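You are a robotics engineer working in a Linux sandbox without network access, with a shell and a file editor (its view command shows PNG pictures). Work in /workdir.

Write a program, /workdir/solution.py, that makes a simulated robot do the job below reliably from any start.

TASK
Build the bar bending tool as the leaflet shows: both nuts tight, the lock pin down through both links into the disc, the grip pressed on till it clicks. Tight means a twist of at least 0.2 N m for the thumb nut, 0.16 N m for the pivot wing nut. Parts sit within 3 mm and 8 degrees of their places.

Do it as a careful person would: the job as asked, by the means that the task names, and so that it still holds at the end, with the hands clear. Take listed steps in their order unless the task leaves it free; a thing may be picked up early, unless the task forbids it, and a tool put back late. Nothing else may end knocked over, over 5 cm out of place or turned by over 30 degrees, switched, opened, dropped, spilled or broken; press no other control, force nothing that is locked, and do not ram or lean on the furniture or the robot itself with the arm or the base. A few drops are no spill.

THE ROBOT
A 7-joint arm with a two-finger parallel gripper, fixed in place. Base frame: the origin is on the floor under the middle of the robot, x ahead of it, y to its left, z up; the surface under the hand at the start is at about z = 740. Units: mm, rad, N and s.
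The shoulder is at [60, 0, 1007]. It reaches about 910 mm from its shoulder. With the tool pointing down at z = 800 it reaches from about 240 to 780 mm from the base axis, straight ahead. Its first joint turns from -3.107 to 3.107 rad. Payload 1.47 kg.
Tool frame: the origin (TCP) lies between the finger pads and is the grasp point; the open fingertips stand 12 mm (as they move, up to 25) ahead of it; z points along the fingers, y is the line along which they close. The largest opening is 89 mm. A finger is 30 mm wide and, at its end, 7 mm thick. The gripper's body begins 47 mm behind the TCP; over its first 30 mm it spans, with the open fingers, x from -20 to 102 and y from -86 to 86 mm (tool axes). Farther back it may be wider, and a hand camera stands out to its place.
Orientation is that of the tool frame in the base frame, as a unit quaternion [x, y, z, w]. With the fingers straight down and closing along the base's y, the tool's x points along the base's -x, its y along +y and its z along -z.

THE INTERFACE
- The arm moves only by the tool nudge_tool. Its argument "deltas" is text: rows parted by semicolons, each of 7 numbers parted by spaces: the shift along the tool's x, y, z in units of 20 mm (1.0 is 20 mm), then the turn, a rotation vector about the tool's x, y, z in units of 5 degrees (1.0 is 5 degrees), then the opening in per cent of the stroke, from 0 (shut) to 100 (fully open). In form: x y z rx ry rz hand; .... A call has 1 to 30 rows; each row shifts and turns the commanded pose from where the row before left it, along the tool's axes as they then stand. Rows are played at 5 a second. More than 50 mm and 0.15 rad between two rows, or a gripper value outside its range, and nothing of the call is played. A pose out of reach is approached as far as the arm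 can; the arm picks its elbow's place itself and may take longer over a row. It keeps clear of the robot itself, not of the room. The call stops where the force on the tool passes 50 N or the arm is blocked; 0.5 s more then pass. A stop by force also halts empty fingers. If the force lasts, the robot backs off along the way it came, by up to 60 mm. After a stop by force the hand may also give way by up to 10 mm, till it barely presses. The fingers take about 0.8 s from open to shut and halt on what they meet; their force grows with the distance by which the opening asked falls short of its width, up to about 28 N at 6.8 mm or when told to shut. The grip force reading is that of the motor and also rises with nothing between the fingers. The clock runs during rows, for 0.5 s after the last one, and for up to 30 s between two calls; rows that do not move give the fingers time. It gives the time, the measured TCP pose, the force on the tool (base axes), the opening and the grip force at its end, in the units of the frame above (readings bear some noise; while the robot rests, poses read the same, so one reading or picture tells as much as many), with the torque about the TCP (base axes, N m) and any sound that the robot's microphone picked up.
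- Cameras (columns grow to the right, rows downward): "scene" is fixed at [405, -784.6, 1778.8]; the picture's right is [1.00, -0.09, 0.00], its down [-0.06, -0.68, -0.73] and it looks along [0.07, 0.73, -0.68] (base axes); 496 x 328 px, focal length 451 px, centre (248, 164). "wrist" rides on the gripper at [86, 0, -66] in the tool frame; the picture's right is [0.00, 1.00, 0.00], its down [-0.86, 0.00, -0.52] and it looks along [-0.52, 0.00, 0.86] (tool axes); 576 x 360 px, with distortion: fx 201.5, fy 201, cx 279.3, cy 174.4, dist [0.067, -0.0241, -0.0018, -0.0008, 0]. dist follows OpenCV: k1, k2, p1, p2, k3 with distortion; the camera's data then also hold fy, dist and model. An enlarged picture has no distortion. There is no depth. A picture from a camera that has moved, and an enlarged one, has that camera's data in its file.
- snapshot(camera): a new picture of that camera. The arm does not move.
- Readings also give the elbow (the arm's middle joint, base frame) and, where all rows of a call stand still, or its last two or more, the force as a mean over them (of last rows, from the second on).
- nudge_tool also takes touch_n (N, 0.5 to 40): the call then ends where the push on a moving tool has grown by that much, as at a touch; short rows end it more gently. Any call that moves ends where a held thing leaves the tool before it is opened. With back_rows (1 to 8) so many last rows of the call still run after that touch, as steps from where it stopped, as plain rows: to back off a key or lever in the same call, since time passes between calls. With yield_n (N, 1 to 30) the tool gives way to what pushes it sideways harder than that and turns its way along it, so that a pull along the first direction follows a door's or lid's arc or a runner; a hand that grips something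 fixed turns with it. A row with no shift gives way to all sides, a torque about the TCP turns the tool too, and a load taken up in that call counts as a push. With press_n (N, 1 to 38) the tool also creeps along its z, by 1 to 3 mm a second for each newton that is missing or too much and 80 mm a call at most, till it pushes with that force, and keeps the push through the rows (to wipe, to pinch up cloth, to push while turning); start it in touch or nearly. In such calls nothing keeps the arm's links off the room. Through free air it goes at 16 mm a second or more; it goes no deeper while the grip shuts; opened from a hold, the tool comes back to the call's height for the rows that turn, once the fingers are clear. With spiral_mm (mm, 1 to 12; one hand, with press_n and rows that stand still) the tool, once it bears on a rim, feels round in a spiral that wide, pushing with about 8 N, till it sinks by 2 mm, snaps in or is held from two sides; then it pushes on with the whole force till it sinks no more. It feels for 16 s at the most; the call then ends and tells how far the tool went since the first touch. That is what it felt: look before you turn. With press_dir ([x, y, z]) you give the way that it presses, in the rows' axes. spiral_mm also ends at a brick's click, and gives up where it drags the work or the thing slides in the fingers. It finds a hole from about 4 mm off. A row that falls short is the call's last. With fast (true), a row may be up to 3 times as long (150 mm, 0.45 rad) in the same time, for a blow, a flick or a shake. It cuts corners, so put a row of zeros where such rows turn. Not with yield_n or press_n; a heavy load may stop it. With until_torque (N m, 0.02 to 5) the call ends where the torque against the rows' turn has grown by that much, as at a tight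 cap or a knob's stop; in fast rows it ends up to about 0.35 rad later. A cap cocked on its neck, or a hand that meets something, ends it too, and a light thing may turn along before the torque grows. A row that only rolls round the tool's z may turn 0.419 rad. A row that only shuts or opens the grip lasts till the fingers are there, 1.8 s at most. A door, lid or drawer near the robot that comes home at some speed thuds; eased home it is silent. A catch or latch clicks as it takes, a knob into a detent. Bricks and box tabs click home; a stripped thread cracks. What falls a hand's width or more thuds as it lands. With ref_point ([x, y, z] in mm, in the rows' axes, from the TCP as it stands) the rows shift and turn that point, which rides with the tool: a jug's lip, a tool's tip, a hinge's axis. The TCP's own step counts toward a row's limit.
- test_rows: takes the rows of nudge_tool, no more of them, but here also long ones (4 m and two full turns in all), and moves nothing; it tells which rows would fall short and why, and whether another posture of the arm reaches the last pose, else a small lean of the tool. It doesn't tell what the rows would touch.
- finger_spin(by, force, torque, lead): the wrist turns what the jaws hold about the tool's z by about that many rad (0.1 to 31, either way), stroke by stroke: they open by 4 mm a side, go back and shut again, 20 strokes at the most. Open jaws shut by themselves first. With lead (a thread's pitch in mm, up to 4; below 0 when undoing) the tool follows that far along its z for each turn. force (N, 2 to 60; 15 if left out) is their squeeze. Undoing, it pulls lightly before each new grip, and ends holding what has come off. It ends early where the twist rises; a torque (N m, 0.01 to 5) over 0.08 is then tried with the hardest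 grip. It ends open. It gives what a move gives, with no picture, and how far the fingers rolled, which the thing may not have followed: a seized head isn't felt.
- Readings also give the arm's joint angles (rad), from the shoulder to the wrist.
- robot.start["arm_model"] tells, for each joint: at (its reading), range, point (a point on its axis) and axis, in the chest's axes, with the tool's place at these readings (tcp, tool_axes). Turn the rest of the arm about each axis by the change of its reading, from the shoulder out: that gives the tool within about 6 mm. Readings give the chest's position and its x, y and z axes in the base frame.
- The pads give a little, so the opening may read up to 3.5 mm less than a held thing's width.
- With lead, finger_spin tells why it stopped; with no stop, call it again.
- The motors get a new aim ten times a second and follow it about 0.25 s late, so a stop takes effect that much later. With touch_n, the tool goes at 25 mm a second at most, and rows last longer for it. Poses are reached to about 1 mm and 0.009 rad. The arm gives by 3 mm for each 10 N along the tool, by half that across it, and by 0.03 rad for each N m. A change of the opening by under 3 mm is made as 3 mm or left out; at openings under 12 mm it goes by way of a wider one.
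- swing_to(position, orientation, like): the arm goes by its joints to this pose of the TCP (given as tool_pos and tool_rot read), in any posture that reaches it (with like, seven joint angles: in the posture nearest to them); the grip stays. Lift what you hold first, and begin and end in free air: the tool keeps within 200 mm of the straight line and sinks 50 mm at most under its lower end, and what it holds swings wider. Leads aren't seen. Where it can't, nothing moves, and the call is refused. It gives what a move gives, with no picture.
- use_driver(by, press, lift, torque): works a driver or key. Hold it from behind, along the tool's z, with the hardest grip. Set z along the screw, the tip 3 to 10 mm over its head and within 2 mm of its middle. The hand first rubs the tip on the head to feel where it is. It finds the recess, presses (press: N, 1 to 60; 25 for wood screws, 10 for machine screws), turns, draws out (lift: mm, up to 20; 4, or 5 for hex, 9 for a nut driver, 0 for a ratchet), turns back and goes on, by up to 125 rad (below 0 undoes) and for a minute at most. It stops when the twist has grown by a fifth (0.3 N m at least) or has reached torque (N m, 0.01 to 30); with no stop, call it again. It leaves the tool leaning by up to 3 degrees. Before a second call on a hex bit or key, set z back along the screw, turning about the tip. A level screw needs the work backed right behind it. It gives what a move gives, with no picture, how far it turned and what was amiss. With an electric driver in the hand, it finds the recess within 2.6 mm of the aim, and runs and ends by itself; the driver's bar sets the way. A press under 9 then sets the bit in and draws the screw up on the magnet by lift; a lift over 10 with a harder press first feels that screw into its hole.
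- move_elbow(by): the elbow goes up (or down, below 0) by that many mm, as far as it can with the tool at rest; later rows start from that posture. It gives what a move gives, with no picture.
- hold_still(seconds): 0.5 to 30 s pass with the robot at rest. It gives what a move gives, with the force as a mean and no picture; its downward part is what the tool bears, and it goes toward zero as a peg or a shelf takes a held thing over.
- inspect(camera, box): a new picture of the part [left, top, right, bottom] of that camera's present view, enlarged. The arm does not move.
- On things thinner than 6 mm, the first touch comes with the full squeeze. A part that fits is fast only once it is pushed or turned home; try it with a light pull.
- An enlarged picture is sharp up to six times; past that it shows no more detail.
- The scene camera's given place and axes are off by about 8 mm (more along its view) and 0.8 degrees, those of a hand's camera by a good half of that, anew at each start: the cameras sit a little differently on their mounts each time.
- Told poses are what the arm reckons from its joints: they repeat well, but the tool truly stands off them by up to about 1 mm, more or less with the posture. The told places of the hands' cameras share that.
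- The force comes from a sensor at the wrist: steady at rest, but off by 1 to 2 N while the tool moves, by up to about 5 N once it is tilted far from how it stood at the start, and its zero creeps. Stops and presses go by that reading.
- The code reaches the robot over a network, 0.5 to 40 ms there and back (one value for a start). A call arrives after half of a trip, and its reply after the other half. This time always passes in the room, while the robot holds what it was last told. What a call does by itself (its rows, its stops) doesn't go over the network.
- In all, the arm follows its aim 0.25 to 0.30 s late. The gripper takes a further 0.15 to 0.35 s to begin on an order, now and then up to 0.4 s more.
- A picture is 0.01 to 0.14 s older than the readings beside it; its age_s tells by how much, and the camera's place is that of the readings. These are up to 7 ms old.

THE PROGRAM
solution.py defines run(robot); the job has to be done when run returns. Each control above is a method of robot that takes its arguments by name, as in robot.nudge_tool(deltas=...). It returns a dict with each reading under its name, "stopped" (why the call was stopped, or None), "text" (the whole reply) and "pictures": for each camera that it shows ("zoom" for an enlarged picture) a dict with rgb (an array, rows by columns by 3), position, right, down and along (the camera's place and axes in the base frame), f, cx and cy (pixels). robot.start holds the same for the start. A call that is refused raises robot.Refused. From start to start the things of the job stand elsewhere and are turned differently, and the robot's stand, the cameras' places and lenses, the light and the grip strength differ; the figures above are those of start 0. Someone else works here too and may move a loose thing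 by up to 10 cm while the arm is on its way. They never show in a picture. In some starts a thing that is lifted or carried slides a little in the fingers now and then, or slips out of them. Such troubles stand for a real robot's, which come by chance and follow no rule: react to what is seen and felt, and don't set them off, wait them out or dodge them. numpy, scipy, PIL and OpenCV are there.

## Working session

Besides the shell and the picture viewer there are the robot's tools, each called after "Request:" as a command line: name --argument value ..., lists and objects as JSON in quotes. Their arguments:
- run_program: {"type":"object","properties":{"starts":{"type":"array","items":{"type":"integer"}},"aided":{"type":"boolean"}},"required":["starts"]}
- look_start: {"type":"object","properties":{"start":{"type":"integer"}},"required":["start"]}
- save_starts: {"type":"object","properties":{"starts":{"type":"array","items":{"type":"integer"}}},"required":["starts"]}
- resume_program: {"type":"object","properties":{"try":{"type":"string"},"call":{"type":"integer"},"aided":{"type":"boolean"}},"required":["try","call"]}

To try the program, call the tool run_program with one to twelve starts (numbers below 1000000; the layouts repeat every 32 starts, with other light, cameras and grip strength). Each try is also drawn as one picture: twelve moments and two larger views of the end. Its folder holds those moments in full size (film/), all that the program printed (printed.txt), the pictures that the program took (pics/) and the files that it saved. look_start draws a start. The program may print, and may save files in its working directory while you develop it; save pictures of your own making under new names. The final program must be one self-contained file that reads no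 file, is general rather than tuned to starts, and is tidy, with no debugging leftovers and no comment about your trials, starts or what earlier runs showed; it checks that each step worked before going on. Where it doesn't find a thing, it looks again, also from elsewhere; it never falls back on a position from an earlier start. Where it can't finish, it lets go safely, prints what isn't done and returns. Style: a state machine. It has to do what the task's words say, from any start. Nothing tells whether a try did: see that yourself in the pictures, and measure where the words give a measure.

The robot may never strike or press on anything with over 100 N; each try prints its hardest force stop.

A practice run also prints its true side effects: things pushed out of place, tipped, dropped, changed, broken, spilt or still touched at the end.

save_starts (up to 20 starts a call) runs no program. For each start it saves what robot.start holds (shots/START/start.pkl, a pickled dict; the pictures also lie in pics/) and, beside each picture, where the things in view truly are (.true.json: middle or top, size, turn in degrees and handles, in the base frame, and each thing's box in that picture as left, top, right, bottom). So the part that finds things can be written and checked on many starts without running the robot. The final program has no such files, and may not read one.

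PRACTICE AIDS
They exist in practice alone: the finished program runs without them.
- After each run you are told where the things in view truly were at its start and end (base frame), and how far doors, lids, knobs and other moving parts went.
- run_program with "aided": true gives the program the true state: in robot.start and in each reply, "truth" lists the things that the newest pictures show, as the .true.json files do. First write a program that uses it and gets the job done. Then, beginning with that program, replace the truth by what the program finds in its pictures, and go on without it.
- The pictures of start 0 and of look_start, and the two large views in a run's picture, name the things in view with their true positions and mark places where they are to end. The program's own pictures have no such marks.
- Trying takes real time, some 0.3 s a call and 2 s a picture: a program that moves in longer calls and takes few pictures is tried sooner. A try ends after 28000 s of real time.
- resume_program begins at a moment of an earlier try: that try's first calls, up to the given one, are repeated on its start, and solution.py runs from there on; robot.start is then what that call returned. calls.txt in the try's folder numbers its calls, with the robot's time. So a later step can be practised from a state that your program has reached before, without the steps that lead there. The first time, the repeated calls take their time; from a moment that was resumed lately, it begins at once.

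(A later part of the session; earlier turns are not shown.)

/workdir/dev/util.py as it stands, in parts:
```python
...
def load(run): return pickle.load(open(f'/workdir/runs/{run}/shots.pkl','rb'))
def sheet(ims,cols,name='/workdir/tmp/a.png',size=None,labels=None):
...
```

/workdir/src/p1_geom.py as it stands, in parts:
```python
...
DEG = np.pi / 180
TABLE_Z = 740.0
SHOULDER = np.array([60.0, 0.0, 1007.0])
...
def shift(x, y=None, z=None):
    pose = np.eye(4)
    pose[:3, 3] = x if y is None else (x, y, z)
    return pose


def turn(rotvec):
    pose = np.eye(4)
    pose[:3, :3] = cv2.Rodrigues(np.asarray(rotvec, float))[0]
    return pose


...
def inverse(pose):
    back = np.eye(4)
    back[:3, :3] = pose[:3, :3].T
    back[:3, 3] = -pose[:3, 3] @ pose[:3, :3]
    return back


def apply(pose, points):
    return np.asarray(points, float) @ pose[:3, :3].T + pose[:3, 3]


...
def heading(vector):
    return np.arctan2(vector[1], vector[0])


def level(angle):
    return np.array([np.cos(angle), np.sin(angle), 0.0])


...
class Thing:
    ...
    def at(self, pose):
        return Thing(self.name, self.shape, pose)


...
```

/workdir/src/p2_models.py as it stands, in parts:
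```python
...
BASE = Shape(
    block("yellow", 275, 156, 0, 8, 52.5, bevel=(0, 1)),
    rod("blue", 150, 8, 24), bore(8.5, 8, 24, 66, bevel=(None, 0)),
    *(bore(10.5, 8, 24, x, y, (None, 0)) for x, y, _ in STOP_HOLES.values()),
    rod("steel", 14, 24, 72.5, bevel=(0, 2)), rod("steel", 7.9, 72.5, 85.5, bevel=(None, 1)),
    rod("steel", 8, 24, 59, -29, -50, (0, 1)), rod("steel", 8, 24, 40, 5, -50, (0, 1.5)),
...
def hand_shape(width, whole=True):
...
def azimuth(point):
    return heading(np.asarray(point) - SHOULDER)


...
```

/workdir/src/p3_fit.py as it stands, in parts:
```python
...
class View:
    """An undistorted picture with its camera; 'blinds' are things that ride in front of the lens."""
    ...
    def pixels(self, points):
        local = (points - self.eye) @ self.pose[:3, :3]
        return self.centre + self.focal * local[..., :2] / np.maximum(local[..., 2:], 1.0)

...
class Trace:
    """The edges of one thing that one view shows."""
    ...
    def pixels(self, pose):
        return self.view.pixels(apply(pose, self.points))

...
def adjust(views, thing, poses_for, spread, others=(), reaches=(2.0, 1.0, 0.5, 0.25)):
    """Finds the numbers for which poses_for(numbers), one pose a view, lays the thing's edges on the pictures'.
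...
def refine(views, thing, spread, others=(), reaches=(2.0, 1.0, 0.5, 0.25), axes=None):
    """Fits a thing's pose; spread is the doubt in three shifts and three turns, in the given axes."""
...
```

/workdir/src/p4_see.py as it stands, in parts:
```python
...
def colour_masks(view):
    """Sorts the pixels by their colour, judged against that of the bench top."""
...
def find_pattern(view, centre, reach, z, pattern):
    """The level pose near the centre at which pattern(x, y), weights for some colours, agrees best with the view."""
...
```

```bash
cd /workdir && cat src/p5_arm.py dev/e6.py dev/tail.py dev/util.py
```

```text
# ---------------------------------------------------------------- clearance and paths

class Setback(Exception):
    """A step did not go as meant."""


class Room:
    """What stands in the way of the hand and of what it holds."""

    def __init__(self, things):
        self.things = list(things)
        self.middles = np.reshape([thing.middle for thing in self.things], (-1, 3))
        self.radii = np.array([thing.shape.radius for thing in self.things])
        self.bodies = [Bodies([thing]) for thing in self.things]
        self.skeletons = [thing.skeleton for thing in self.things]
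        self.tall = Bodies([thing for thing in self.things if thing.shape in (LEAFLET, WALL)])

    def gap(self, mover, enough=25.0):
        """The mover's distance from the nearest thing, counted up to 'enough'."""
        body, points, gap = Bodies([mover]), mover.skeleton, enough
        for k in np.flatnonzero(body.distance(self.middles) < self.radii + enough):
            skeleton = self.skeletons[k]
            near = ((points > skeleton.min(0) - gap) & (points < skeleton.max(0) + gap)).all(1)
            if near.any() or skeleton[:, 2].max() > points[:, 2].min() - gap:
                gap = min(self.bodies[k].distance(points[near]).min(initial=gap), body.distance(skeleton).min())
            if gap < 0:
                break
        return gap

    def hand_gap(self, pose, width, enough=25.0):
        easy, wrist, forearm = posture(pose)
        if not easy or self.tall.distance(wrist - np.outer((0, 80, 160, 240), forearm)).min() < 80:
            return -1.0
        hand = Thing("hand", hand_shape(round(width)), pose)
        return min(self.gap(hand, enough), self.tall.distance(hand.skeleton).min() - 4)

    def passable(self, poses, width, held=None, margin=10.0):
        return all(self.hand_gap(pose, width, margin) >= margin
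                   and (held is None or self.gap(held.at(pose @ held.pose), margin) >= margin) for pose in poses)

    def route(self, start, end, width, held=None):
        """Tool poses from start to end: straight if that is clear, else over or round what is in the way."""
        def waypoint(pose, rise, pull):
            twist, tilt = twist_and_tilt(pose)
            spare = np.clip(norm((pose[:3, 3] - SHOULDER)[:2]) - 430, -pull, pull)
            point = pose[:3, 3] + rise * Z - spare * level(azimuth(pose[:3, 3]))
            return tool_pose(point, np.clip(twist, -2.4, 2.4), tilt * (1 - min(pull / 250, 1))) if pull else raised(pose, rise)

        detours = sorted(product((0, 40, 100, 200), (0, 120, 300), (0, 120, 300)), key=lambda d: 3 * d[0] + d[1] + d[2])
        for margin, (rise, pull_start, pull_end) in product((10.0, 2.0), detours):
            corners = [start, waypoint(start, rise, pull_start), waypoint(end, rise, pull_end), end]
            poses = [pose for a, b in zip(corners, corners[1:]) for pose in glide(a, b)]
            if self.passable([pose for pose in poses if not np.allclose(pose, start)], width, held, margin):
                return poses
        raise Setback("no clear way for the hand")


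def glide(start, end, stride=32.0):
    """Poses along a straight line, the wrist turning the way that its range allows."""
    (twist0, tilt0), (twist1, tilt1) = twist_and_tilt(start), twist_and_tilt(end)
    way, spin = end[:3, 3] - start[:3, 3], twist1 - twist0 + wrap(azimuth(end[:3, 3]) - azimuth(start[:3, 3]))
    count = int(max(norm(way) / stride, (abs(spin) + norm(tilt1 - tilt0)) / 0.13)) + 1
    upright = turn((twist0 + azimuth(start[:3, 3])) * Z) @ FLIP
    return [shift(start[:3, 3] + share * way) @ turn(tilt0 + share * (tilt1 - tilt0)) @ turn(share * spin * Z) @ upright
            for share in np.arange(1, count + 1) / count]


def line(start, end, stride, swing=0.1):
    """Poses along a straight line, turning the short way."""
    way, rotvec = end[:3, 3] - start[:3, 3], rotvec_of(inverse(start) @ end)
    count = int(max(norm(way) / stride, norm(rotvec) / swing)) + 1
    return [shift(share * way) @ start @ turn(share * rotvec) for share in np.arange(1, count + 1) / count]


# ---------------------------------------------------------------- the arm and its camera

class Arm:
    """Keeps track of the commanded pose, as the robot takes only steps from it."""

    def __init__(self, robot):
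        self.robot = robot
        self.lens = robot.start["pictures"]["wrist"]
        self.correction = np.eye(4)
        self.note(robot.start)
        self.aim, self.opening = self.pose, self.width

    def note(self, reply):
        self.reply = reply
        self.pose = shift(reply["tool_pos"]) @ turn(Rotation.from_quat(reply["tool_rot"]).as_rotvec())
        self.force, self.torque = np.array(reply["contact_force"]), np.array(reply["ft_torque"])
        self.width = reply["width"]

    def play(self, poses, **options):
        """Runs through the poses; gives the reason if the robot stopped on the way."""
        for first in range(0, len(poses), 30):
            rows, last = [], self.aim
            for pose in poses[first:first + 30]:
                step, last = inverse(last) @ pose, pose
                row = *step[:3, 3] / 20, *rotvec_of(step) / (5 * DEG), np.clip(100 * self.opening / FULL_OPENING, 0, 100)
                rows.append(" ".join(f"{number:.5f}" for number in row))
            self.note(self.robot.nudge_tool(deltas="; ".join(rows), **options))
            slip, skew = self.pose[:3, 3] - last[:3, 3], rotvec_of(inverse(last) @ self.pose)
            play = 0.9 + 0.3 * norm(self.force)
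            self.aim = shift(slip - np.clip(slip, -play, play)) @ last @ turn(skew - np.clip(skew, -0.008, 0.008))
            if self.reply["stopped"] or options.keys() & {"press_n", "yield_n"}:
                self.aim = self.pose
            if self.reply["stopped"]:
                return self.reply["stopped"]
        return None

    def move(self, pose, stride=20.0, rest=0, **options):
        return self.play(line(self.aim, pose, stride) + [pose] * rest, **options)

    def wait(self, rows=2):
        self.play([self.aim] * rows)

    def set_opening(self, width):
        self.opening = width
        self.wait(1)

    def travel(self, pose, room, held=None):
        stopped = self.play(room.route(self.aim, pose, max(self.width, self.opening), held) + [pose])
        if not stopped and abs(np.sin(self.reply["joint angles"][1]) * np.sin(self.reply["joint angles"][2])) > 0.15:
            self.note(self.robot.move_elbow(by=150))
            self.aim = self.pose
            stopped = self.move(pose, rest=1)
        if stopped or norm(self.pose[:3, 3] - pose[:3, 3]) > 5:
            raise Setback(f"the hand did not get to its place ({stopped or 'out of reach'})")

    def picture(self, box=None):
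        rows, columns = self.lens["rgb"].shape[:2]
        reply = self.robot.inspect(camera="wrist", box=box or [0, 0, columns, rows])
        fingers = Thing("fingers", hand_shape(round(self.width), False), self.pose)
        return View(reply["pictures"]["zoom"], self.correction, [fingers])

    def look_at(self, points, margin=8.0):
        """A picture enlarged on the points, with that many mm round them."""
        local = apply(inverse(self.pose @ CAMERA_MOUNT @ self.correction), np.reshape(points, (-1, 3)))
        flat = np.concatenate([local[:, :2] - margin, local[:, :2] + margin]) / np.tile(np.maximum(local[:, 2:], 20), (2, 1))
        square = np.minimum((flat ** 2).sum(1, keepdims=True), 2)
        bent = flat * (1 + self.lens["dist"][0] * square + self.lens["dist"][1] * square ** 2)
        full = np.array(self.lens["rgb"].shape[1::-1])
        pixels = np.clip(bent * self.lens["f"] + (self.lens["cx"], self.lens["cy"]), 0, full)
        size = full * max((np.ptp(pixels, axis=0) / full).max(), 1 / 6)
        corner = np.clip((pixels.min(0) + pixels.max(0) - size) / 2, 0, full - size)
        return self.picture([int(number) for number in (*corner, *corner + size)])

    def go_and_see(self, point, room, distance, slant=np.zeros(3)):
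        """Brings the camera over the point, as nearly along Z + slant as reach and room allow."""
        outward, options = level(azimuth(point)), []
        twist_now = twist_and_tilt(self.aim)[0]
        for twist, lean, sight in product(np.arange(-150, 151, 30) * DEG, (0, 0.25, 0.5), (0.2, 0.36, 0.52)):
            pose = tool_pose(point, twist, lean * np.cross(outward, Z))
            back = pose[:3, :3] @ (np.sin(sight), 0, -np.cos(sight))
            pose[:3, 3] += distance * back - pose[:3, :3] @ CAMERA_MOUNT[:3, 3]
            options.append((norm(back - unit(Z + slant)) + 0.08 * abs(twist - twist_now) + 0.3 * abs(sight - 0.36), pose))
        for _, pose in sorted(options, key=lambda option: option[0]):
            if pose[2, 3] > TABLE_Z + 110 and room.hand_gap(pose, self.opening) >= 20:
                return self.travel(pose, room)
        raise Setback("no place to look from")


def run(robot):
    arm=Arm(robot); room=Room([])
    sc,pose=find_pattern(View(robot.start['pictures']['scene']),(400,0),700,TABLE_Z+16,base_pattern)
    dbg('scene base',sc,pose[:3,3],heading(pose[:3,0])/DEG)
    arm.opening=0
    arm.move(raised(arm.aim,max(1050-arm.aim[2,3],0)))
    arm.travel(tool_pose(pose[:3,3]+300*Z),room)
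    v=arm.picture(); sc,pose=find_pattern(v,pose[:3,3],100,TABLE_Z+16,base_pattern)
    dbg('wrist base',sc,pose[:3,3],heading(pose[:3,0])/DEG)
    base=Thing('base',BASE,pose)
    p=pose[:3,3]; out=level(azimuth(p))
    arm.travel(tool_pose(p+310*Z,0,.5*np.cross(out,Z)),room)
    v=arm.picture(); sc,lp=find_pattern(v,p,350,TABLE_Z,leaflet_pattern); dbg('leaflet',sc,lp[:3,3],heading(lp[:3,0])/DEG)
    L,s=refine([v],Thing('leaflet',LEAFLET,lp),(10,10,0,0,0,.05),reaches=(8,4,2,1.5)); lp=L.pose; dbg('leaflet',s,lp[:3,3],heading(lp[:3,0])/DEG)
    sc,rp=find_pattern(v,p,500,TABLE_Z+14,rack_pattern); dbg('rack',sc,rp[:3,3],heading(rp[:3,0])/DEG)
    room=Room([base,L,Thing('wall',WALL,lp)])
    disc=apply(pose,[75*level(a)+24*Z for a in range(7)]+[85*Z])
    for twist,off in ((0,(0,0,220)),(0,(-40,45,150)),(0,(-40,-45,150)),(0,(0,0,160)),(2.1,(0,0,160)),(-2.1,(0,0,160))):
        arm.travel(tool_pose(p+turn(azimuth(p)*Z)[:3,:3]@off,twist),room); arm.look_at(disc)
    for x,y in ((-370,50),(-370,-230),(-120,-220),(130,-220),(390,-230),(390,50)):
        try: arm.go_and_see(apply(lp,(x,y,0)),room,340)
        except Setback as e: dbg('setback',e); continue
        dbg('view',x,y,apply(inverse(lp),(arm.pose@CAMERA_MOUNT)[:3,3]),np.array(twist_and_tilt(arm.pose)[0])/DEG,arm.reply['joint angles'])
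        for dx,dy in product((-70,70),(-75,75)):
            arm.look_at(apply(lp,[(x+dx+a,y+dy+b,0) for a in (-70,70) for b in (-75,75)]),5)
    sc=View(robot.start['pictures']['scene']); u=sc.pixels(apply(lp@turn(62*DEG*X),[(x,y,0) for x in (85,205) for y in (5,95)]))
    robot.inspect(camera='scene',box=[int(v) for v in (*u.min(0)-8,*u.max(0)+8)])


# ---- development harness
import pickle as _pk, time as _time, traceback as _tb
class _Rec:
    def __init__(s,robot):
        s.r=robot; s.start=robot.start; s.Refused=robot.Refused; s.log=[]; s.n=0; s.f=open('trace.txt','w'); s.t=0
    def __getattr__(s,name):
        def call(**k):
            try: r=getattr(s.r,name)(**k)
            except s.Refused as e:
                s.log.append((name,k,str(e))); s.f.write(f'   REFUSED {name} {e}\n'); raise
            c=dict(r); c['pictures']={}
            for cam,p in (r.get('pictures') or {}).items():
                s.n+=1; c['pictures'][cam]={**p,'rgb':f'{s.n:03d}_{cam}.png'}
            s.log.append((name,k,c))
            if 'tool_pos' in r:
                s.t=r['time_s']
                extra=[l for l in r['text'].split('\n') if l.split(':')[0] not in ('time_s','tool_pos','tool_rot','contact_force','ft_torque','width','finger_force','joint angles','elbow','chest position','chest axes') and not l.startswith('joints allow')]
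                o={a:(round(b,2) if isinstance(b,float) else b) for a,b in k.items() if a not in('deltas','press_dir')}
                s.f.write(f"   {len(s.log)} t{r['time_s']} {name[:6]} n{k.get('deltas','').count(';')+1} {o or ''} p{r['tool_pos']} F{r['contact_force']} T{r['ft_torque']} w{r['width']}/{r['finger_force']} j7 {r['joint angles'][6]} {' | '.join(extra)}\n".replace(', ',',').replace("'",''))
            else: s.f.write(f'   {len(s.log)} pic {s.n}\n')
            s.f.flush()
            return r
        return call
_run=run
_rec=None
def dbg(*a):
    with np.printoptions(precision=2,suppress=True,linewidth=200):
        _rec.f.write(' '.join(f'{x:.2f}' if isinstance(x,(float,np.floating)) else str(x) for x in a)+'\n'); _rec.f.flush()
def run(robot):
    global _rec
    _rec=_Rec(robot); t=_time.time(); c=_time.process_time()
    try: _run(_rec)
    except Exception:
        dbg(_tb.format_exc()); print(_tb.format_exc()[-600:])
    finally:
        _pk.dump((robot.start,_rec.log),open('log.pkl','wb'))
        dbg('real',_time.time()-t,'cpu',_time.process_time()-c,'pics',_rec.n)
import pickle, numpy as np, cv2, glob, sys
def load(run): return pickle.load(open(f'/workdir/runs/{run}/shots.pkl','rb'))
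def sheet(ims,cols,name='/workdir/tmp/a.png',size=None,labels=None):
    if size is None: size=ims[0].shape[1::-1]
    out=[]
    for i,im in enumerate(ims):
        s=min(size[0]/im.shape[1],size[1]/im.shape[0])
        im=cv2.resize(im,(int(im.shape[1]*s),int(im.shape[0]*s)),interpolation=cv2.INTER_AREA if s<1 else cv2.INTER_CUBIC)
        c=np.zeros((size[1],size[0],3),np.uint8); c[:im.shape[0],:im.shape[1]]=im if im.ndim==3 else im[...,None]
        if labels is not None:
            cv2.putText(c,str(labels[i]),(3,14),0,0.45,(0,0,0),3); cv2.putText(c,str(labels[i]),(3,14),0,0.45,(255,255,255),1)
        out.append(c)
    while len(out)%cols: out.append(np.zeros_like(out[0]))
    cv2.imwrite(name,np.vstack([np.hstack(out[i:i+cols]) for i in range(0,len(out),cols)])[...,::-1])
def proj(z,P):
    d=np.asarray(P,float)-z['position']; w=d@z['along']
    return np.stack([z['cx']+z['f']*(d@z['right'])/w, z['cy']+z['f']*(d@z['down'])/w],-1)
def ray(z,uv):
    uv=np.asarray(uv,float)
    return z['along']+((uv[...,:1]-z['cx'])*z['right']+(uv[...,1:]-z['cy'])*z['down'])/z['f']
def onz(z,uv,h):
    r=ray(z,uv); return z['position']+r*((h-z['position'][2])/r[...,2:])
```

Request:
run_program --starts '[0,11]' --aided true

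```text
start 0: the program ran to its end; ended at 61 s after 61 calls; force stops 0; side effects: none; picture: runs/009_start0/film.png
truly, at the start (base frame, mm): bender base middle [526.0, 288.0, 783.0], turned -50.0 degrees; anvil block middle [207.0, 369.0, 751.0], turned 20.0 degrees; plain stop pin middle [331.0, 591.0, 771.0], turned -48.0 degrees; stop roller middle [285.0, 479.0, 753.0], turned 144.0 degrees; stop roller middle [176.0, 533.0, 753.0], turned 84.0 degrees; lever link middle [809.0, 171.0, 744.0], turned 53.0 degrees; lever link middle [779.0, -13.0, 744.0], turned -107.0 degrees; large former middle [421.0, 637.0, 752.0], turned -112.0 degrees; shouldered pin middle [229.0, 575.0, 760.0], turned -14.0 degrees; shouldered pin middle [387.0, 415.0, 760.0], turned -135.0 degrees; shouldered pin middle [149.0, 409.0, 760.0], turned -132.0 degrees; pressure roller middle [322.0, 220.0, 752.0], turned -47.0 degrees; lever handle middle [633.0, 98.0, 771.0], turned -162.0 degrees; lock pin middle [345.0, 444.0, 747.0], turned 151.0 degrees; small former middle [339.0, 354.0, 752.0], turned -44.0 degrees; square former middle [138.0, 468.0, 752.0], turned -150.0 degrees
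truly, at the end (base frame, mm): bender base middle [526.0, 288.0, 783.0], turned -50.0 degrees; anvil block middle [207.0, 369.0, 751.0], turned 20.0 degrees; lever link middle [809.0, 171.0, 744.0], turned 53.0 degrees; lever link middle [779.0, -13.0, 744.0], turned -107.0 degrees; shouldered pin middle [387.0, 415.0, 760.0], turned -135.0 degrees; shouldered pin middle [149.0, 409.0, 760.0], turned -132.0 degrees; pressure roller middle [322.0, 220.0, 752.0], turned -47.0 degrees; lever handle middle [633.0, 98.0, 771.0], turned -162.0 degrees; lock pin middle [345.0, 444.0, 747.0], turned 151.0 degrees; small former middle [339.0, 354.0, 752.0], turned -44.0 degrees; square former middle [138.0, 468.0, 752.0], turned -150.0 degrees; thumb nut middle [454.0, 121.0, 748.0], turned 66.0 degrees; pivot wing nut middle [412.0, 211.0, 751.0], turned 7.0 degrees; rubber grip middle [624.0, -24.0, 754.0], turned -172.0 degrees; bending tool leaflet middle [676.0, 439.0, 873.0], turned -45.0 degrees; green work t-shirt middle [955.0, -258.0, 784.0], its own corners (two of the hem, then the upper outer ends) [[1016.0, -186.0, 743.0], [961.0, -278.0, 742.0], [921.0, -110.0, 752.0], [1046.0, -251.0, 741.0]], the middle of its top edge [855.0, -313.0, 745.0], 12% lying open

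start 11: the program ran to its end; ended at 60 s after 57 calls; force stops 0; side effects: none; picture: runs/009_start11/film.png
truly, at the start (base frame, mm): bender base middle [570.0, -13.0, 783.0], turned 87.0 degrees; anvil block middle [412.0, 384.0, 751.0], turned -30.0 degrees; plain stop pin middle [635.0, 435.0, 771.0], turned -90.0 degrees; plain stop pin middle [635.0, 395.0, 771.0], turned -90.0 degrees; stop roller middle [425.0, 18.0, 753.0], turned 63.0 degrees; stop roller middle [485.0, 451.0, 753.0], turned -77.0 degrees; lever link middle [429.0, -98.0, 744.0], turned -90.0 degrees; lever link middle [585.0, -264.0, 744.0], turned -86.0 degrees; large former middle [384.0, 196.0, 752.0], turned 48.0 degrees; shouldered pin middle [742.0, 294.0, 760.0], turned -59.0 degrees; shouldered pin middle [627.0, 171.0, 760.0], turned -67.0 degrees; shouldered pin middle [515.0, 194.0, 760.0], turned 140.0 degrees; pressure roller middle [495.0, 244.0, 752.0], turned -130.0 degrees; lever handle middle [458.0, -283.0, 771.0], turned 179.0 degrees; thrust washer middle [471.0, 166.0, 744.0], turned -73.0 degrees; lock pin middle [524.0, 373.0, 747.0], turned -85.0 degrees
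truly, at the end (base frame, mm): bender base middle [570.0, -13.0, 783.0], turned 87.0 degrees; anvil block middle [412.0, 384.0, 751.0], turned -30.0 degrees; stop roller middle [425.0, 18.0, 753.0], turned 63.0 degrees; lever link middle [429.0, -98.0, 744.0], turned -90.0 degrees; lever link middle [585.0, -264.0, 744.0], turned -86.0 degrees; large former middle [384.0, 196.0, 752.0], turned 48.0 degrees; shouldered pin middle [627.0, 171.0, 760.0], turned -67.0 degrees; shouldered pin middle [515.0, 194.0, 760.0], turned 140.0 degrees; pressure roller middle [495.0, 244.0, 752.0], turned -130.0 degrees; lever handle middle [458.0, -283.0, 771.0], turned 179.0 degrees; thrust washer middle [471.0, 166.0, 744.0], turned -73.0 degrees; lock pin middle [524.0, 373.0, 747.0], turned -85.0 degrees; square former middle [416.0, 94.0, 752.0], turned 13.0 degrees; pivot wing nut middle [386.0, -225.0, 751.0], turned -24.0 degrees; rubber grip middle [795.0, -225.0, 754.0], turned 83.0 degrees; bending tool leaflet middle [789.0, 40.0, 873.0], turned -90.0 degrees
```

View /workdir/start0/pics/000_scene.png

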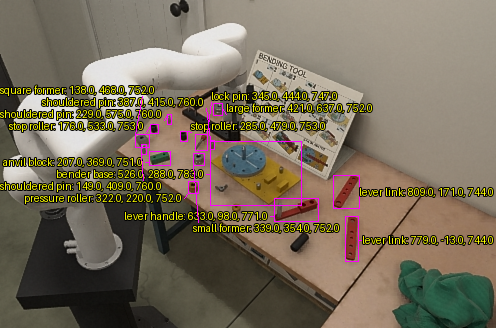

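```bash
cd /workdir && grep -v ' pic ' runs/009_start0/trace.txt | cut -c1-200; grep -v '^   ' runs/009_start11/trace.txt | cut -c1-200
cat > dev/off.py <<'EOF'
"""offline helpers"""
import pickle, glob, sys, json, numpy as np, cv2, time
sys.path.insert(0,'/workdir/dev')
from util import sheet
for f in sorted(glob.glob('/workdir/src/p*.py')): exec(compile(open(f).read(),f,'exec'),globals())
np.set_printoptions(precision=2,suppress=True,linewidth=200)
def dbg(*a): print(*[f'{x:.2f}' if isinstance(x,(float,np.floating)) else x for x in a])
def loadrun(run):
    d=glob.glob(f'/workdir/runs/{run}')[0]
    start,log=pickle.load(open(d+'/log.pkl','rb'))
    pics=[None]; last=start
    for i,(name,k,r) in enumerate(log):
        if isinstance(r,str): continue
        if 'tool_pos' in r: last=r
        for cam,p in r['pictures'].items():
            p=dict(p); p['file']=d+'/pics/'+p['rgb']; p['last']=last; p['call']=i+1; p['truth']=r.get('truth'); p['camera']=k.get('camera')
            pics.append(p)
    return start,log,pics
def rgb(p): return cv2.imread(p['file'])[...,::-1].copy()
def toolpose(r): return shift(r['tool_pos'])@turn(Rotation.from_quat(r['tool_rot']).as_rotvec())
def view(p,corr=np.eye(4)):
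    r=p['last']
    v=View({**p,'rgb':rgb(p)},corr,[Thing('fingers',hand_shape(round(r['width']),False),toolpose(r))]); v.tool=toolpose(r)
    return v
def overlay(v,things,others=(),up=1,im=None,col=(0,255,0)):
    im=cv2.resize(v.rgb,None,fx=up,fy=up,interpolation=cv2.INTER_CUBIC) if im is None else im
    for t in things:
        tr=Trace(v,t,[o for o in others if o is not t])
        for u in tr.pixels(t.pose)*up:
            x,y=int(u[0]),int(u[1])
            if 0<=x<im.shape[1] and 0<=y<im.shape[0]: im[y,x]=col
    return im
EOF
python3 - <<'EOF'
exec(open('/workdir/dev/off.py').read())
st,log,pics=loadrun('009_start0')
print(len(pics))
sheet([rgb(p) for p in pics[1:]],6,size=(260,162),labels=range(1,len(pics)))
EOF
```

```text
scene base 0.64 [490. 314. 740.] -52.00
   1 t1.6 nudge_ n1  p[452.9,163.3,1050.3] F[0.0,0.1,-0.2] T[-0.02,0.0,-0.01] w0.0/22.3 j7 -2.389 
   2 t6.7 nudge_ n23  p[489.4,313.8,1039.8] F[-0.1,0.0,0.1] T[0.0,-0.02,0.0] w0.0/22.1 j7 -0.241 mean force: [0.14,0.09,0.01]
   3 t7.7 move_e n1 {by: 150} p[489.6,314.1,1039.8] F[-0.1,-0.1,-0.2] T[0.01,-0.01,0.0] w0.0/22.1 j7 -0.209 out of reach,approached as far as the arm can: row 1
   4 t8.6 nudge_ n2  p[490.8,314.2,1040.0] F[-0.1,0.1,-0.1] T[-0.02,-0.02,0.0] w0.0/22.0 j7 -0.206 
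wrist base 0.80 [496. 328. 740.] -48.00
   6 t10.8 nudge_ n7  p[496.4,328.3,1050.5] F[0.2,0.2,0.0] T[-0.04,0.02,-0.01] w0.0/22.0 j7 0.25 mean force: [0.05,0.14,0.2]
   7 t12.0 move_e n1 {by: 150} p[496.5,327.4,1050.1] F[0.1,0.0,0.0] T[0.0,0.02,0.0] w0.0/21.9 j7 0.108 out of reach,approached as far as the arm can: row 1
   8 t12.9 nudge_ n2  p[495.6,328.9,1050.5] F[0.0,-0.2,0.0] T[0.03,-0.02,0.02] w0.0/21.7 j7 0.108 
leaflet 0.60 [600. 380. 740.] -48.00
leaflet 0.80 [609.38 373.52 740.  ] -45.51
rack 0.80 [374. 550. 740.] 132.00
   10 t15.3 nudge_ n7  p[495.7,328.1,960.1] F[0.1,0.3,-0.1] T[-0.05,0.02,0.0] w0.0/22.4 j7 -0.131 mean force: [-0.15,0.16,-0.29]
   11 t16.1 move_e n1 {by: 150} p[495.6,328.1,960.2] F[0.0,0.1,0.2] T[-0.02,0.0,0.0] w0.0/22.9 j7 -0.131 out of reach,approached as far as the arm can: row 1
   12 t17.1 nudge_ n2  p[495.6,328.0,960.3] F[0.0,0.3,0.0] T[-0.04,0.0,0.0] w0.0/22.2 j7 -0.134 
   14 t18.8 nudge_ n6  p[437.2,340.7,890.7] F[0.1,-0.1,0.1] T[0.01,0.01,0.0] w0.0/22.0 j7 -0.117 mean force: [-0.07,0.11,-0.01]
   16 t20.6 nudge_ n6  p[491.1,268.1,889.7] F[0.0,-0.1,0.0] T[0.0,-0.01,0.01] w0.0/22.8 j7 -0.133 mean force: [0.18,-0.06,0.08]
   18 t22.1 nudge_ n5  p[495.9,328.4,900.6] F[0.2,0.0,-0.2] T[-0.01,0.03,0.01] w0.0/22.6 j7 -0.166 mean force: [0.03,0.6,0.13]
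   19 t23.0 move_e n1 {by: 150} p[495.9,328.4,900.5] F[-0.1,-0.1,-0.1] T[0.01,-0.01,0.01] w0.0/22.2 j7 -0.166 out of reach,approached as far as the arm can: row 1
   20 t23.9 nudge_ n2  p[495.9,328.7,899.2] F[0.0,0.2,0.1] T[-0.03,0.0,0.0] w0.0/21.9 j7 -0.161 
   22 t28.5 nudge_ n20  p[496.2,327.8,899.7] F[0.1,0.4,0.4] T[-0.06,0.01,0.0] w0.0/22.0 j7 -2.169 mean force: [-0.02,0.2,0.24]
   24 t35.1 nudge_ n30  p[496.3,328.1,899.9] F[0.0,0.3,0.0] T[-0.04,0.0,0.0] w0.0/21.6 j7 1.337 
   25 t36.8 nudge_ n6  p[496.2,328.2,899.7] F[0.1,0.1,0.2] T[-0.03,0.01,0.01] w0.0/22.3 j7 1.799 mean force: [0.05,0.24,0.03]
   26 t38.0 move_e n1 {by: 150} p[496.2,328.0,900.2] F[0.0,0.2,-0.1] T[-0.04,0.01,0.02] w0.0/22.9 j7 1.972 out of reach,approached as far as the arm can: row 1
   27 t38.9 nudge_ n2  p[495.8,327.9,900.0] F[0.2,0.6,0.2] T[-0.09,0.03,0.0] w0.0/22.8 j7 1.979 
   29 t44.9 nudge_ n27  p[368.0,639.0,978.2] F[-0.2,-0.3,0.1] T[0.03,-0.03,0.01] w0.0/22.1 j7 0.047 mean force: [-0.07,0.18,0.01]
view -370 50 [-374.17   55.06  337.7 ] 0.10 [1.056, 0.487, 0.084, 1.546, -0.077, 0.611, 0.047]
   34 t47.9 nudge_ n12  p[176.7,439.6,979.6] F[-0.1,-0.2,0.1] T[0.02,-0.02,0.0] w0.0/22.0 j7 -0.073 mean force: [-0.34,-0.31,0.21]
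view -370 -230 [-373.9  -224.52  338.88] 0.29 [1.162, -0.354, 0.154, 2.552, 0.098, 0.449, -0.073]
   39 t51.0 nudge_ n11  p[341.9,279.1,980.8] F[-0.2,0.1,0.0] T[0.0,-0.02,0.0] w0.0/22.1 j7 0.01 mean force: [0.23,0.0,-0.09]
view -120 -220 [-120.63 -213.34  340.49] 0.05 [0.785, -0.588, -0.005, 2.728, -0.016, 0.499, 0.01]
   44 t53.8 nudge_ n11  p[508.1,117.8,982.1] F[0.1,0.2,0.0] T[-0.04,0.01,0.0] w0.0/22.4 j7 0.091 mean force: [0.28,-0.13,0.2]
view 130 -220 [ 132.36 -213.1   341.78] 0.34 [0.421, -0.33, -0.166, 2.527, -0.129, 0.442, 0.091]
   49 t56.6 nudge_ n11  p[683.1,-60.6,982.6] F[0.2,0.0,0.1] T[0.0,0.04,0.01] w0.0/22.0 j7 -0.101 mean force: [0.39,-0.26,0.11]
view 390 -230 [ 394.41 -223.59  342.42] 0.11 [0.248, 0.216, -0.361, 1.943, 0.145, 0.492, -0.101]
   54 t59.5 nudge_ n11  p[827.5,118.5,978.7] F[0.0,0.0,0.1] T[-0.02,0.0,0.01] w0.0/21.9 j7 -0.106 mean force: [0.3,0.14,0.14]
   55 t60.3 move_e n1 {by: 150} p[827.4,118.3,978.3] F[0.1,0.1,0.3] T[-0.03,0.02,0.01] w0.0/21.8 j7 -0.106 out of reach,approached as far as the arm can: row 1
   56 t61.2 nudge_ n2  p[828.7,117.2,977.1] F[0.3,-0.3,-0.1] T[0.04,0.03,0.04] w0.0/22.0 j7 -0.112 
view 390 50 [362.44  12.48 336.61] 0.09 [0.29, 0.785, -0.236, 1.08, 0.232, 0.798, -0.112]
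real 42.92 cpu 1.52 pics 33
scene base 0.85 [562. -58. 740.] 88.00
wrist base 0.83 [560. -68. 740.] 84.00
leaflet 0.64 [684.  48. 740.] -92.00
leaflet 0.89 [689.76  39.64 740.  ] -90.28
rack 0.75 [630. 326. 740.] 88.00
view -370 50 [-372.33   57.3   339.42] -0.02 [0.635, 0.684, -0.145, 1.232, 0.141, 0.737, -0.075]
view -370 -230 [-374.22 -225.19  340.74] -0.04 [0.876, -0.075, -0.079, 2.285, -0.017, 0.429, 0.016]
view -120 -220 [-122.65 -213.5   340.03] 0.18 [0.571, -0.565, -0.209, 2.702, -0.225, 0.504, 0.159]
view 130 -220 [ 130.78 -212.71  340.19] -0.23 [-0.044, -0.66, -0.178, 2.763, -0.218, 0.541, 0.162]
view 390 -230 [ 394.69 -224.    339.98] -0.10 [-0.291, -0.239, -0.428, 2.429, -0.218, 0.436, 0.162]
view 390 50 [391.96  57.33 339.73] 0.14 [-0.265, 0.564, -0.276, 1.436, 0.23, 0.67, -0.136]
real 43.18 cpu 1.51 pics 33
34[ WARN:0@0.232] global loadsave.cpp:275 findDecoder imread_('/workdir/runs/009_start0/pics/001_zoom.png'): can't open/read file: check file path/integrity
Traceback (most recent call last):
  File "<stdin>", line 4, in <module>
  File "<string>", line 19, in rgb
TypeError: 'NoneType' object is not subscriptable
```

View /workdir/tmp/a.png

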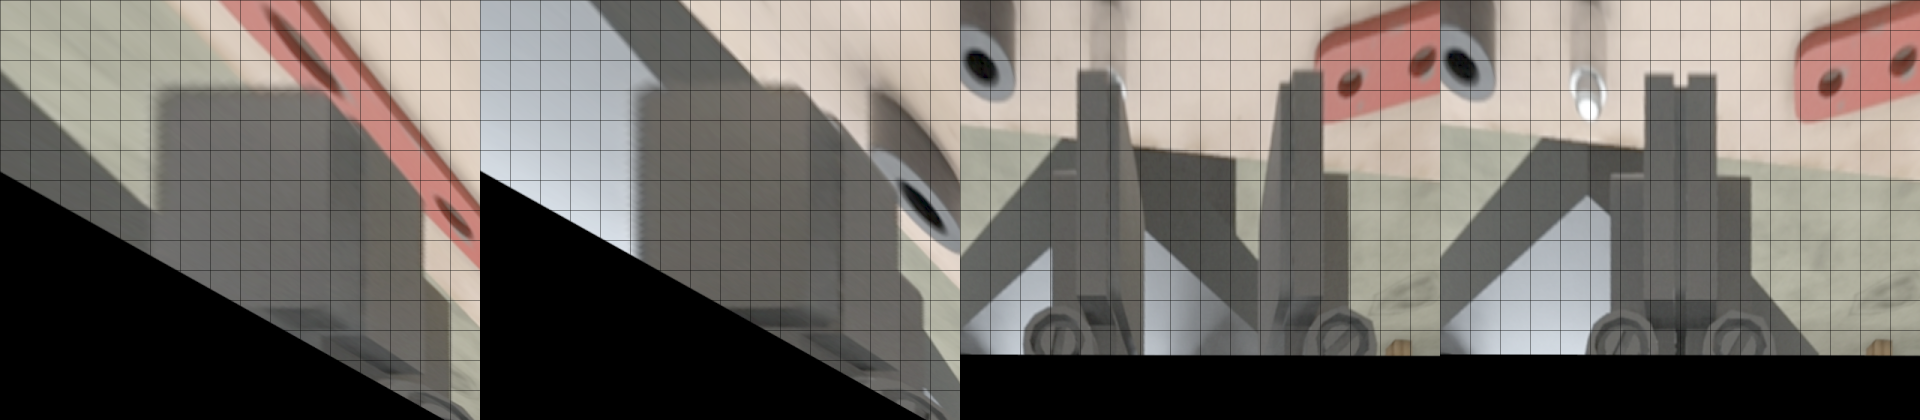

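```bash
cd /workdir && ls runs/009_start0/pics | head -20; ls runs/009_start0/pics | wc -l; ls runs/009_start0; head -8 runs/009_start0/calls.txt | cut -c1-150
```

```text
000_scene.json
000_scene.png
000_wrist.json
000_wrist.png
006_zoom.json
006_zoom.png
011_zoom.json
011_zoom.png
016_zoom.json
016_zoom.png
018_zoom.json
018_zoom.png
020_zoom.json
020_zoom.png
025_zoom.json
025_zoom.png
028_zoom.json
028_zoom.png
034_zoom.json
034_zoom.png
70
calls.txt
film
film.png
log.pkl
pics
printed.txt
solution.py
trace.txt
1 1.6 s nudge_tool
2 6.7 s nudge_tool
3 7.7 s move_elbow
4 8.6 s nudge_tool
5 8.6 s inspect
6 10.8 s nudge_tool
7 12.0 s move_elbow
8 12.9 s nudge_tool
```

```bash
cd /workdir && python3 - <<'EOF'
s=open('/workdir/dev/off.py').read()
s=s.replace("pics=[None]; last=start","pics=[None]; last=start\n    files=sorted([f for f in glob.glob(d+'/pics/*.png') if not f.split('/')[-1].startswith('000_')],key=lambda f:int(f.split('/')[-1].split('_')[0]))\n    files=files[len(files)-sum(len(r['pictures']) for _,_,r in log if not isinstance(r,str)):]")
s=s.replace("p['file']=d+'/pics/'+p['rgb']","p['file']=files[len(pics)-1]")
open('/workdir/dev/off.py','w').write(s)
exec(s)
st,log,pics=loadrun('009_start0')
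print(len(pics))
sheet([rgb(p) for p in pics[1:]],6,size=(260,162),labels=range(1,len(pics)))
EOF
```

```text
34
```

View /workdir/tmp/a.png

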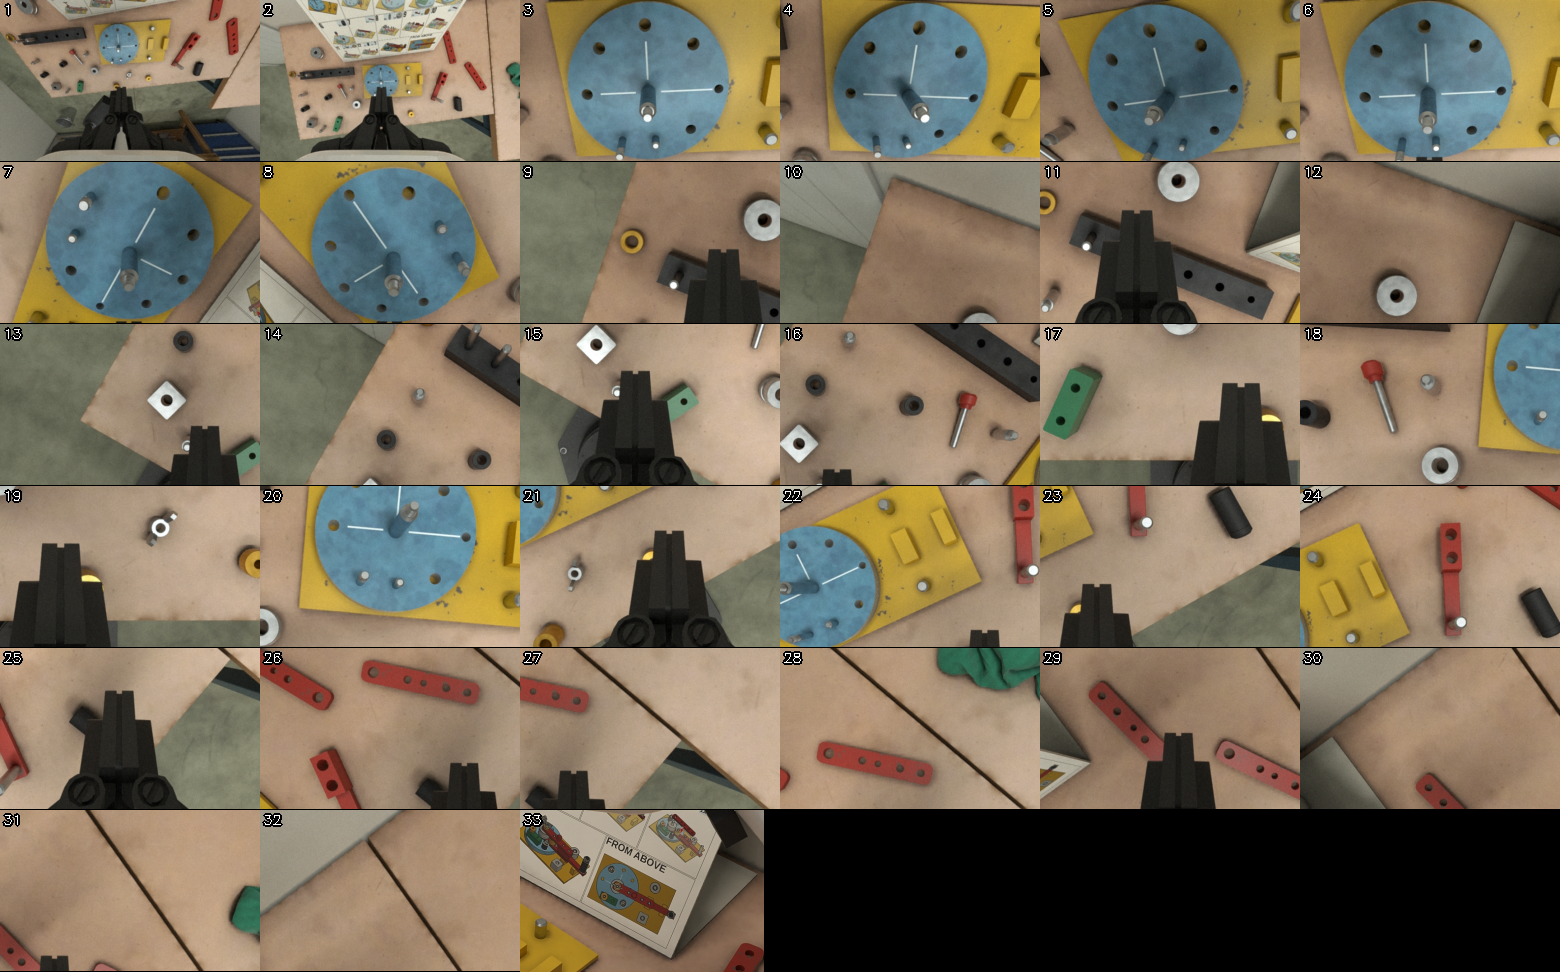

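```bash
cd /workdir && cat > dev/t_cal.py <<'EOF'
exec(open('/workdir/dev/off.py').read())
def calibrate(views, base, reaches):
    def correction(n): return shift(n[:3]) @ turn(n[3:6])
    def placed(n): return shift(*n[6:8], 0) @ base.pose @ turn(n[8] * Z)
    def poses_for(n): return [v.pose @ inverse(v.pose @ correction(n)) @ placed(n) for v in views]
    n, s = adjust(views, base, poses_for, (5,5,6,.01,.01,.01,8,8,.08), reaches=reaches)
    return correction(n), base.at(placed(n)), s, n
if __name__=='__main__':
  for run in sys.argv[1:]:
    st,log,pics=loadrun(run)
    sc,pose=find_pattern(View(st['pictures']['scene']),(400,0),700,TABLE_Z+16,base_pattern)
    v=view(pics[1]); sc,pose=find_pattern(v,pose[:3,3],100,TABLE_Z+16,base_pattern)
    base=Thing('base',BASE,pose)
    t=time.time()
    base,s=refine([v],base,(8,8,0,0,0,.08),reaches=(8,5,3,2),axes=base.pose)
    print(run,'first',s,base.pose[:3,3],heading(base.pose[:3,0])/DEG)
    views=[view(p) for p in pics[3:9]]
    c,base,s,n=calibrate(views,base,(6,4,2,1,.5,.25,.25))
    print(' s %.2f'%s,n[:3],n[3:6]/DEG,apply(base.pose,(52.5,0,0)),heading(base.pose[:3,0])/DEG,'t',time.time()-t)
    tr=[x for x in st['truth'] if 'base' in x['name']][0]; print('  truth',{k:v for k,v in tr.items() if k in('middle','turn','turned','centre','yaw')} or tr)
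    for p in pics[3:9]:
        v=view(p,c); b,s=refine([v],base,(2,2,0,0,0,.02),axes=base.pose)
        print('   %.2f'%s,(b.pose-base.pose)[:2,3],'%.2f'%((heading(b.pose[:3,0])-heading(base.pose[:3,0]))/DEG),end='')
    print()
EOF
python3 dev/t_cal.py 009_start0 009_start11
python3 - <<'EOF'
exec(open('/workdir/dev/off.py').read())
st,log,pics=loadrun('009_start0')
for n,k,r in log:
    if 'elbow' in r:
        e=np.array(r['elbow'])-SHOULDER; a=azimuth(r['tool_pos']); j=r['joint angles']
        print(n[:6],round(e@level(a+np.pi/2)),round(e[2]),round(np.sin(j[1])*np.sin(j[2]),2),end=' | ')
EOF
```

```text
009_start0 first 0.7516555559021012 [493.07 328.53 740.  ] -50.31027291883478
 s 0.72 [-0.41  0.71 -1.18] [ 0.02  0.23 -0.48] [526.63 287.99 740.  ] -49.73492917345217 t 0.6919636726379395
  truth {'centre': [526.0, 288.0, 783.0], 'yaw': -50.0}
   0.77 [0.02 0.06] 0.03   0.76 [-0.    0.05] -0.01   0.74 [ 0.05 -0.3 ] 0.01   0.78 [-0.01  0.05] 0.01   0.70 [-0.11  0.03] -0.05   0.73 [0.11 0.14] 0.07
009_start11 first 0.7993989341983139 [561.89 -66.95 740.  ] 86.59742127920441
 s 0.76 [-1.66 -5.55 -1.83] [-0.14  0.   -0.2 ] [570.21 -13.04 740.  ] 86.77209543785155 t 0.6714301109313965
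  truth {'centre': [570.0, -13.0, 783.0], 'yaw': 87.0}
   0.79 [ 0.03 -0.04] -0.03   0.78 [-0.08  0.08] 0.01   0.79 [-0.16 -0.07] -0.01   0.81 [0.18 0.06] 0.01   0.79 [0.12 0.09] -0.00   0.75 [ 0.01 -0.1 ] 0.07
nudge_ -121 272 0.4 | nudge_ 76 265 -0.34 | move_e 66 268 -0.29 | nudge_ 66 269 -0.29 | nudge_ -58 291 0.2 | move_e -24 296 0.08 | nudge_ -23 296 0.08 | nudge_ 41 266 -0.18 | move_e 41 266 -0.18 | nudge_ 40 267 -0.17 | nudge_ 32 274 -0.13 | nudge_ 37 273 -0.14 | nudge_ 48 258 -0.2 | move_e 48 258 -0.2 | nudge_ 48 257 -0.2 | nudge_ 21 261 -0.09 | nudge_ 74 250 -0.31 | nudge_ 88 244 -0.37 | move_e 36 259 -0.15 | nudge_ 36 260 -0.15 | nudge_ -8 234 0.04 | nudge_ 15 293 -0.05 | nudge_ -1 273 0.0 | nudge_ -16 294 0.05 | nudge_ 20 276 -0.08 | nudge_ 22 173 -0.17 | move_e 23 173 -0.17 | nudge_ 22 171 -0.17 | 
```

```bash
cd /workdir && cat >> dev/off.py <<'EOF'
PAL={'red':(255,0,0),'brass':(255,200,0),'green':(0,200,0),'blue':(0,80,255),'black':(0,0,0),'steel':(255,255,255)}
def paint(v):
    m=colour_masks(v); im=v.rgb.copy()
    for k,c in PAL.items(): im[m[k]]=c
    return im
EOF
python3 - <<'EOF'
exec(open('/workdir/dev/off.py').read())
ims=[]
for run,ids in (('009_start0',(14,16,18,21)),('009_start11',(9,14,16,18))):
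    st,log,pics=loadrun(run)
    for i in ids:
        v=view(pics[i]); ims+=[v.rgb,paint(v)]
sheet(ims,4,size=(400,249))
EOF
```

```text
(no output)
```

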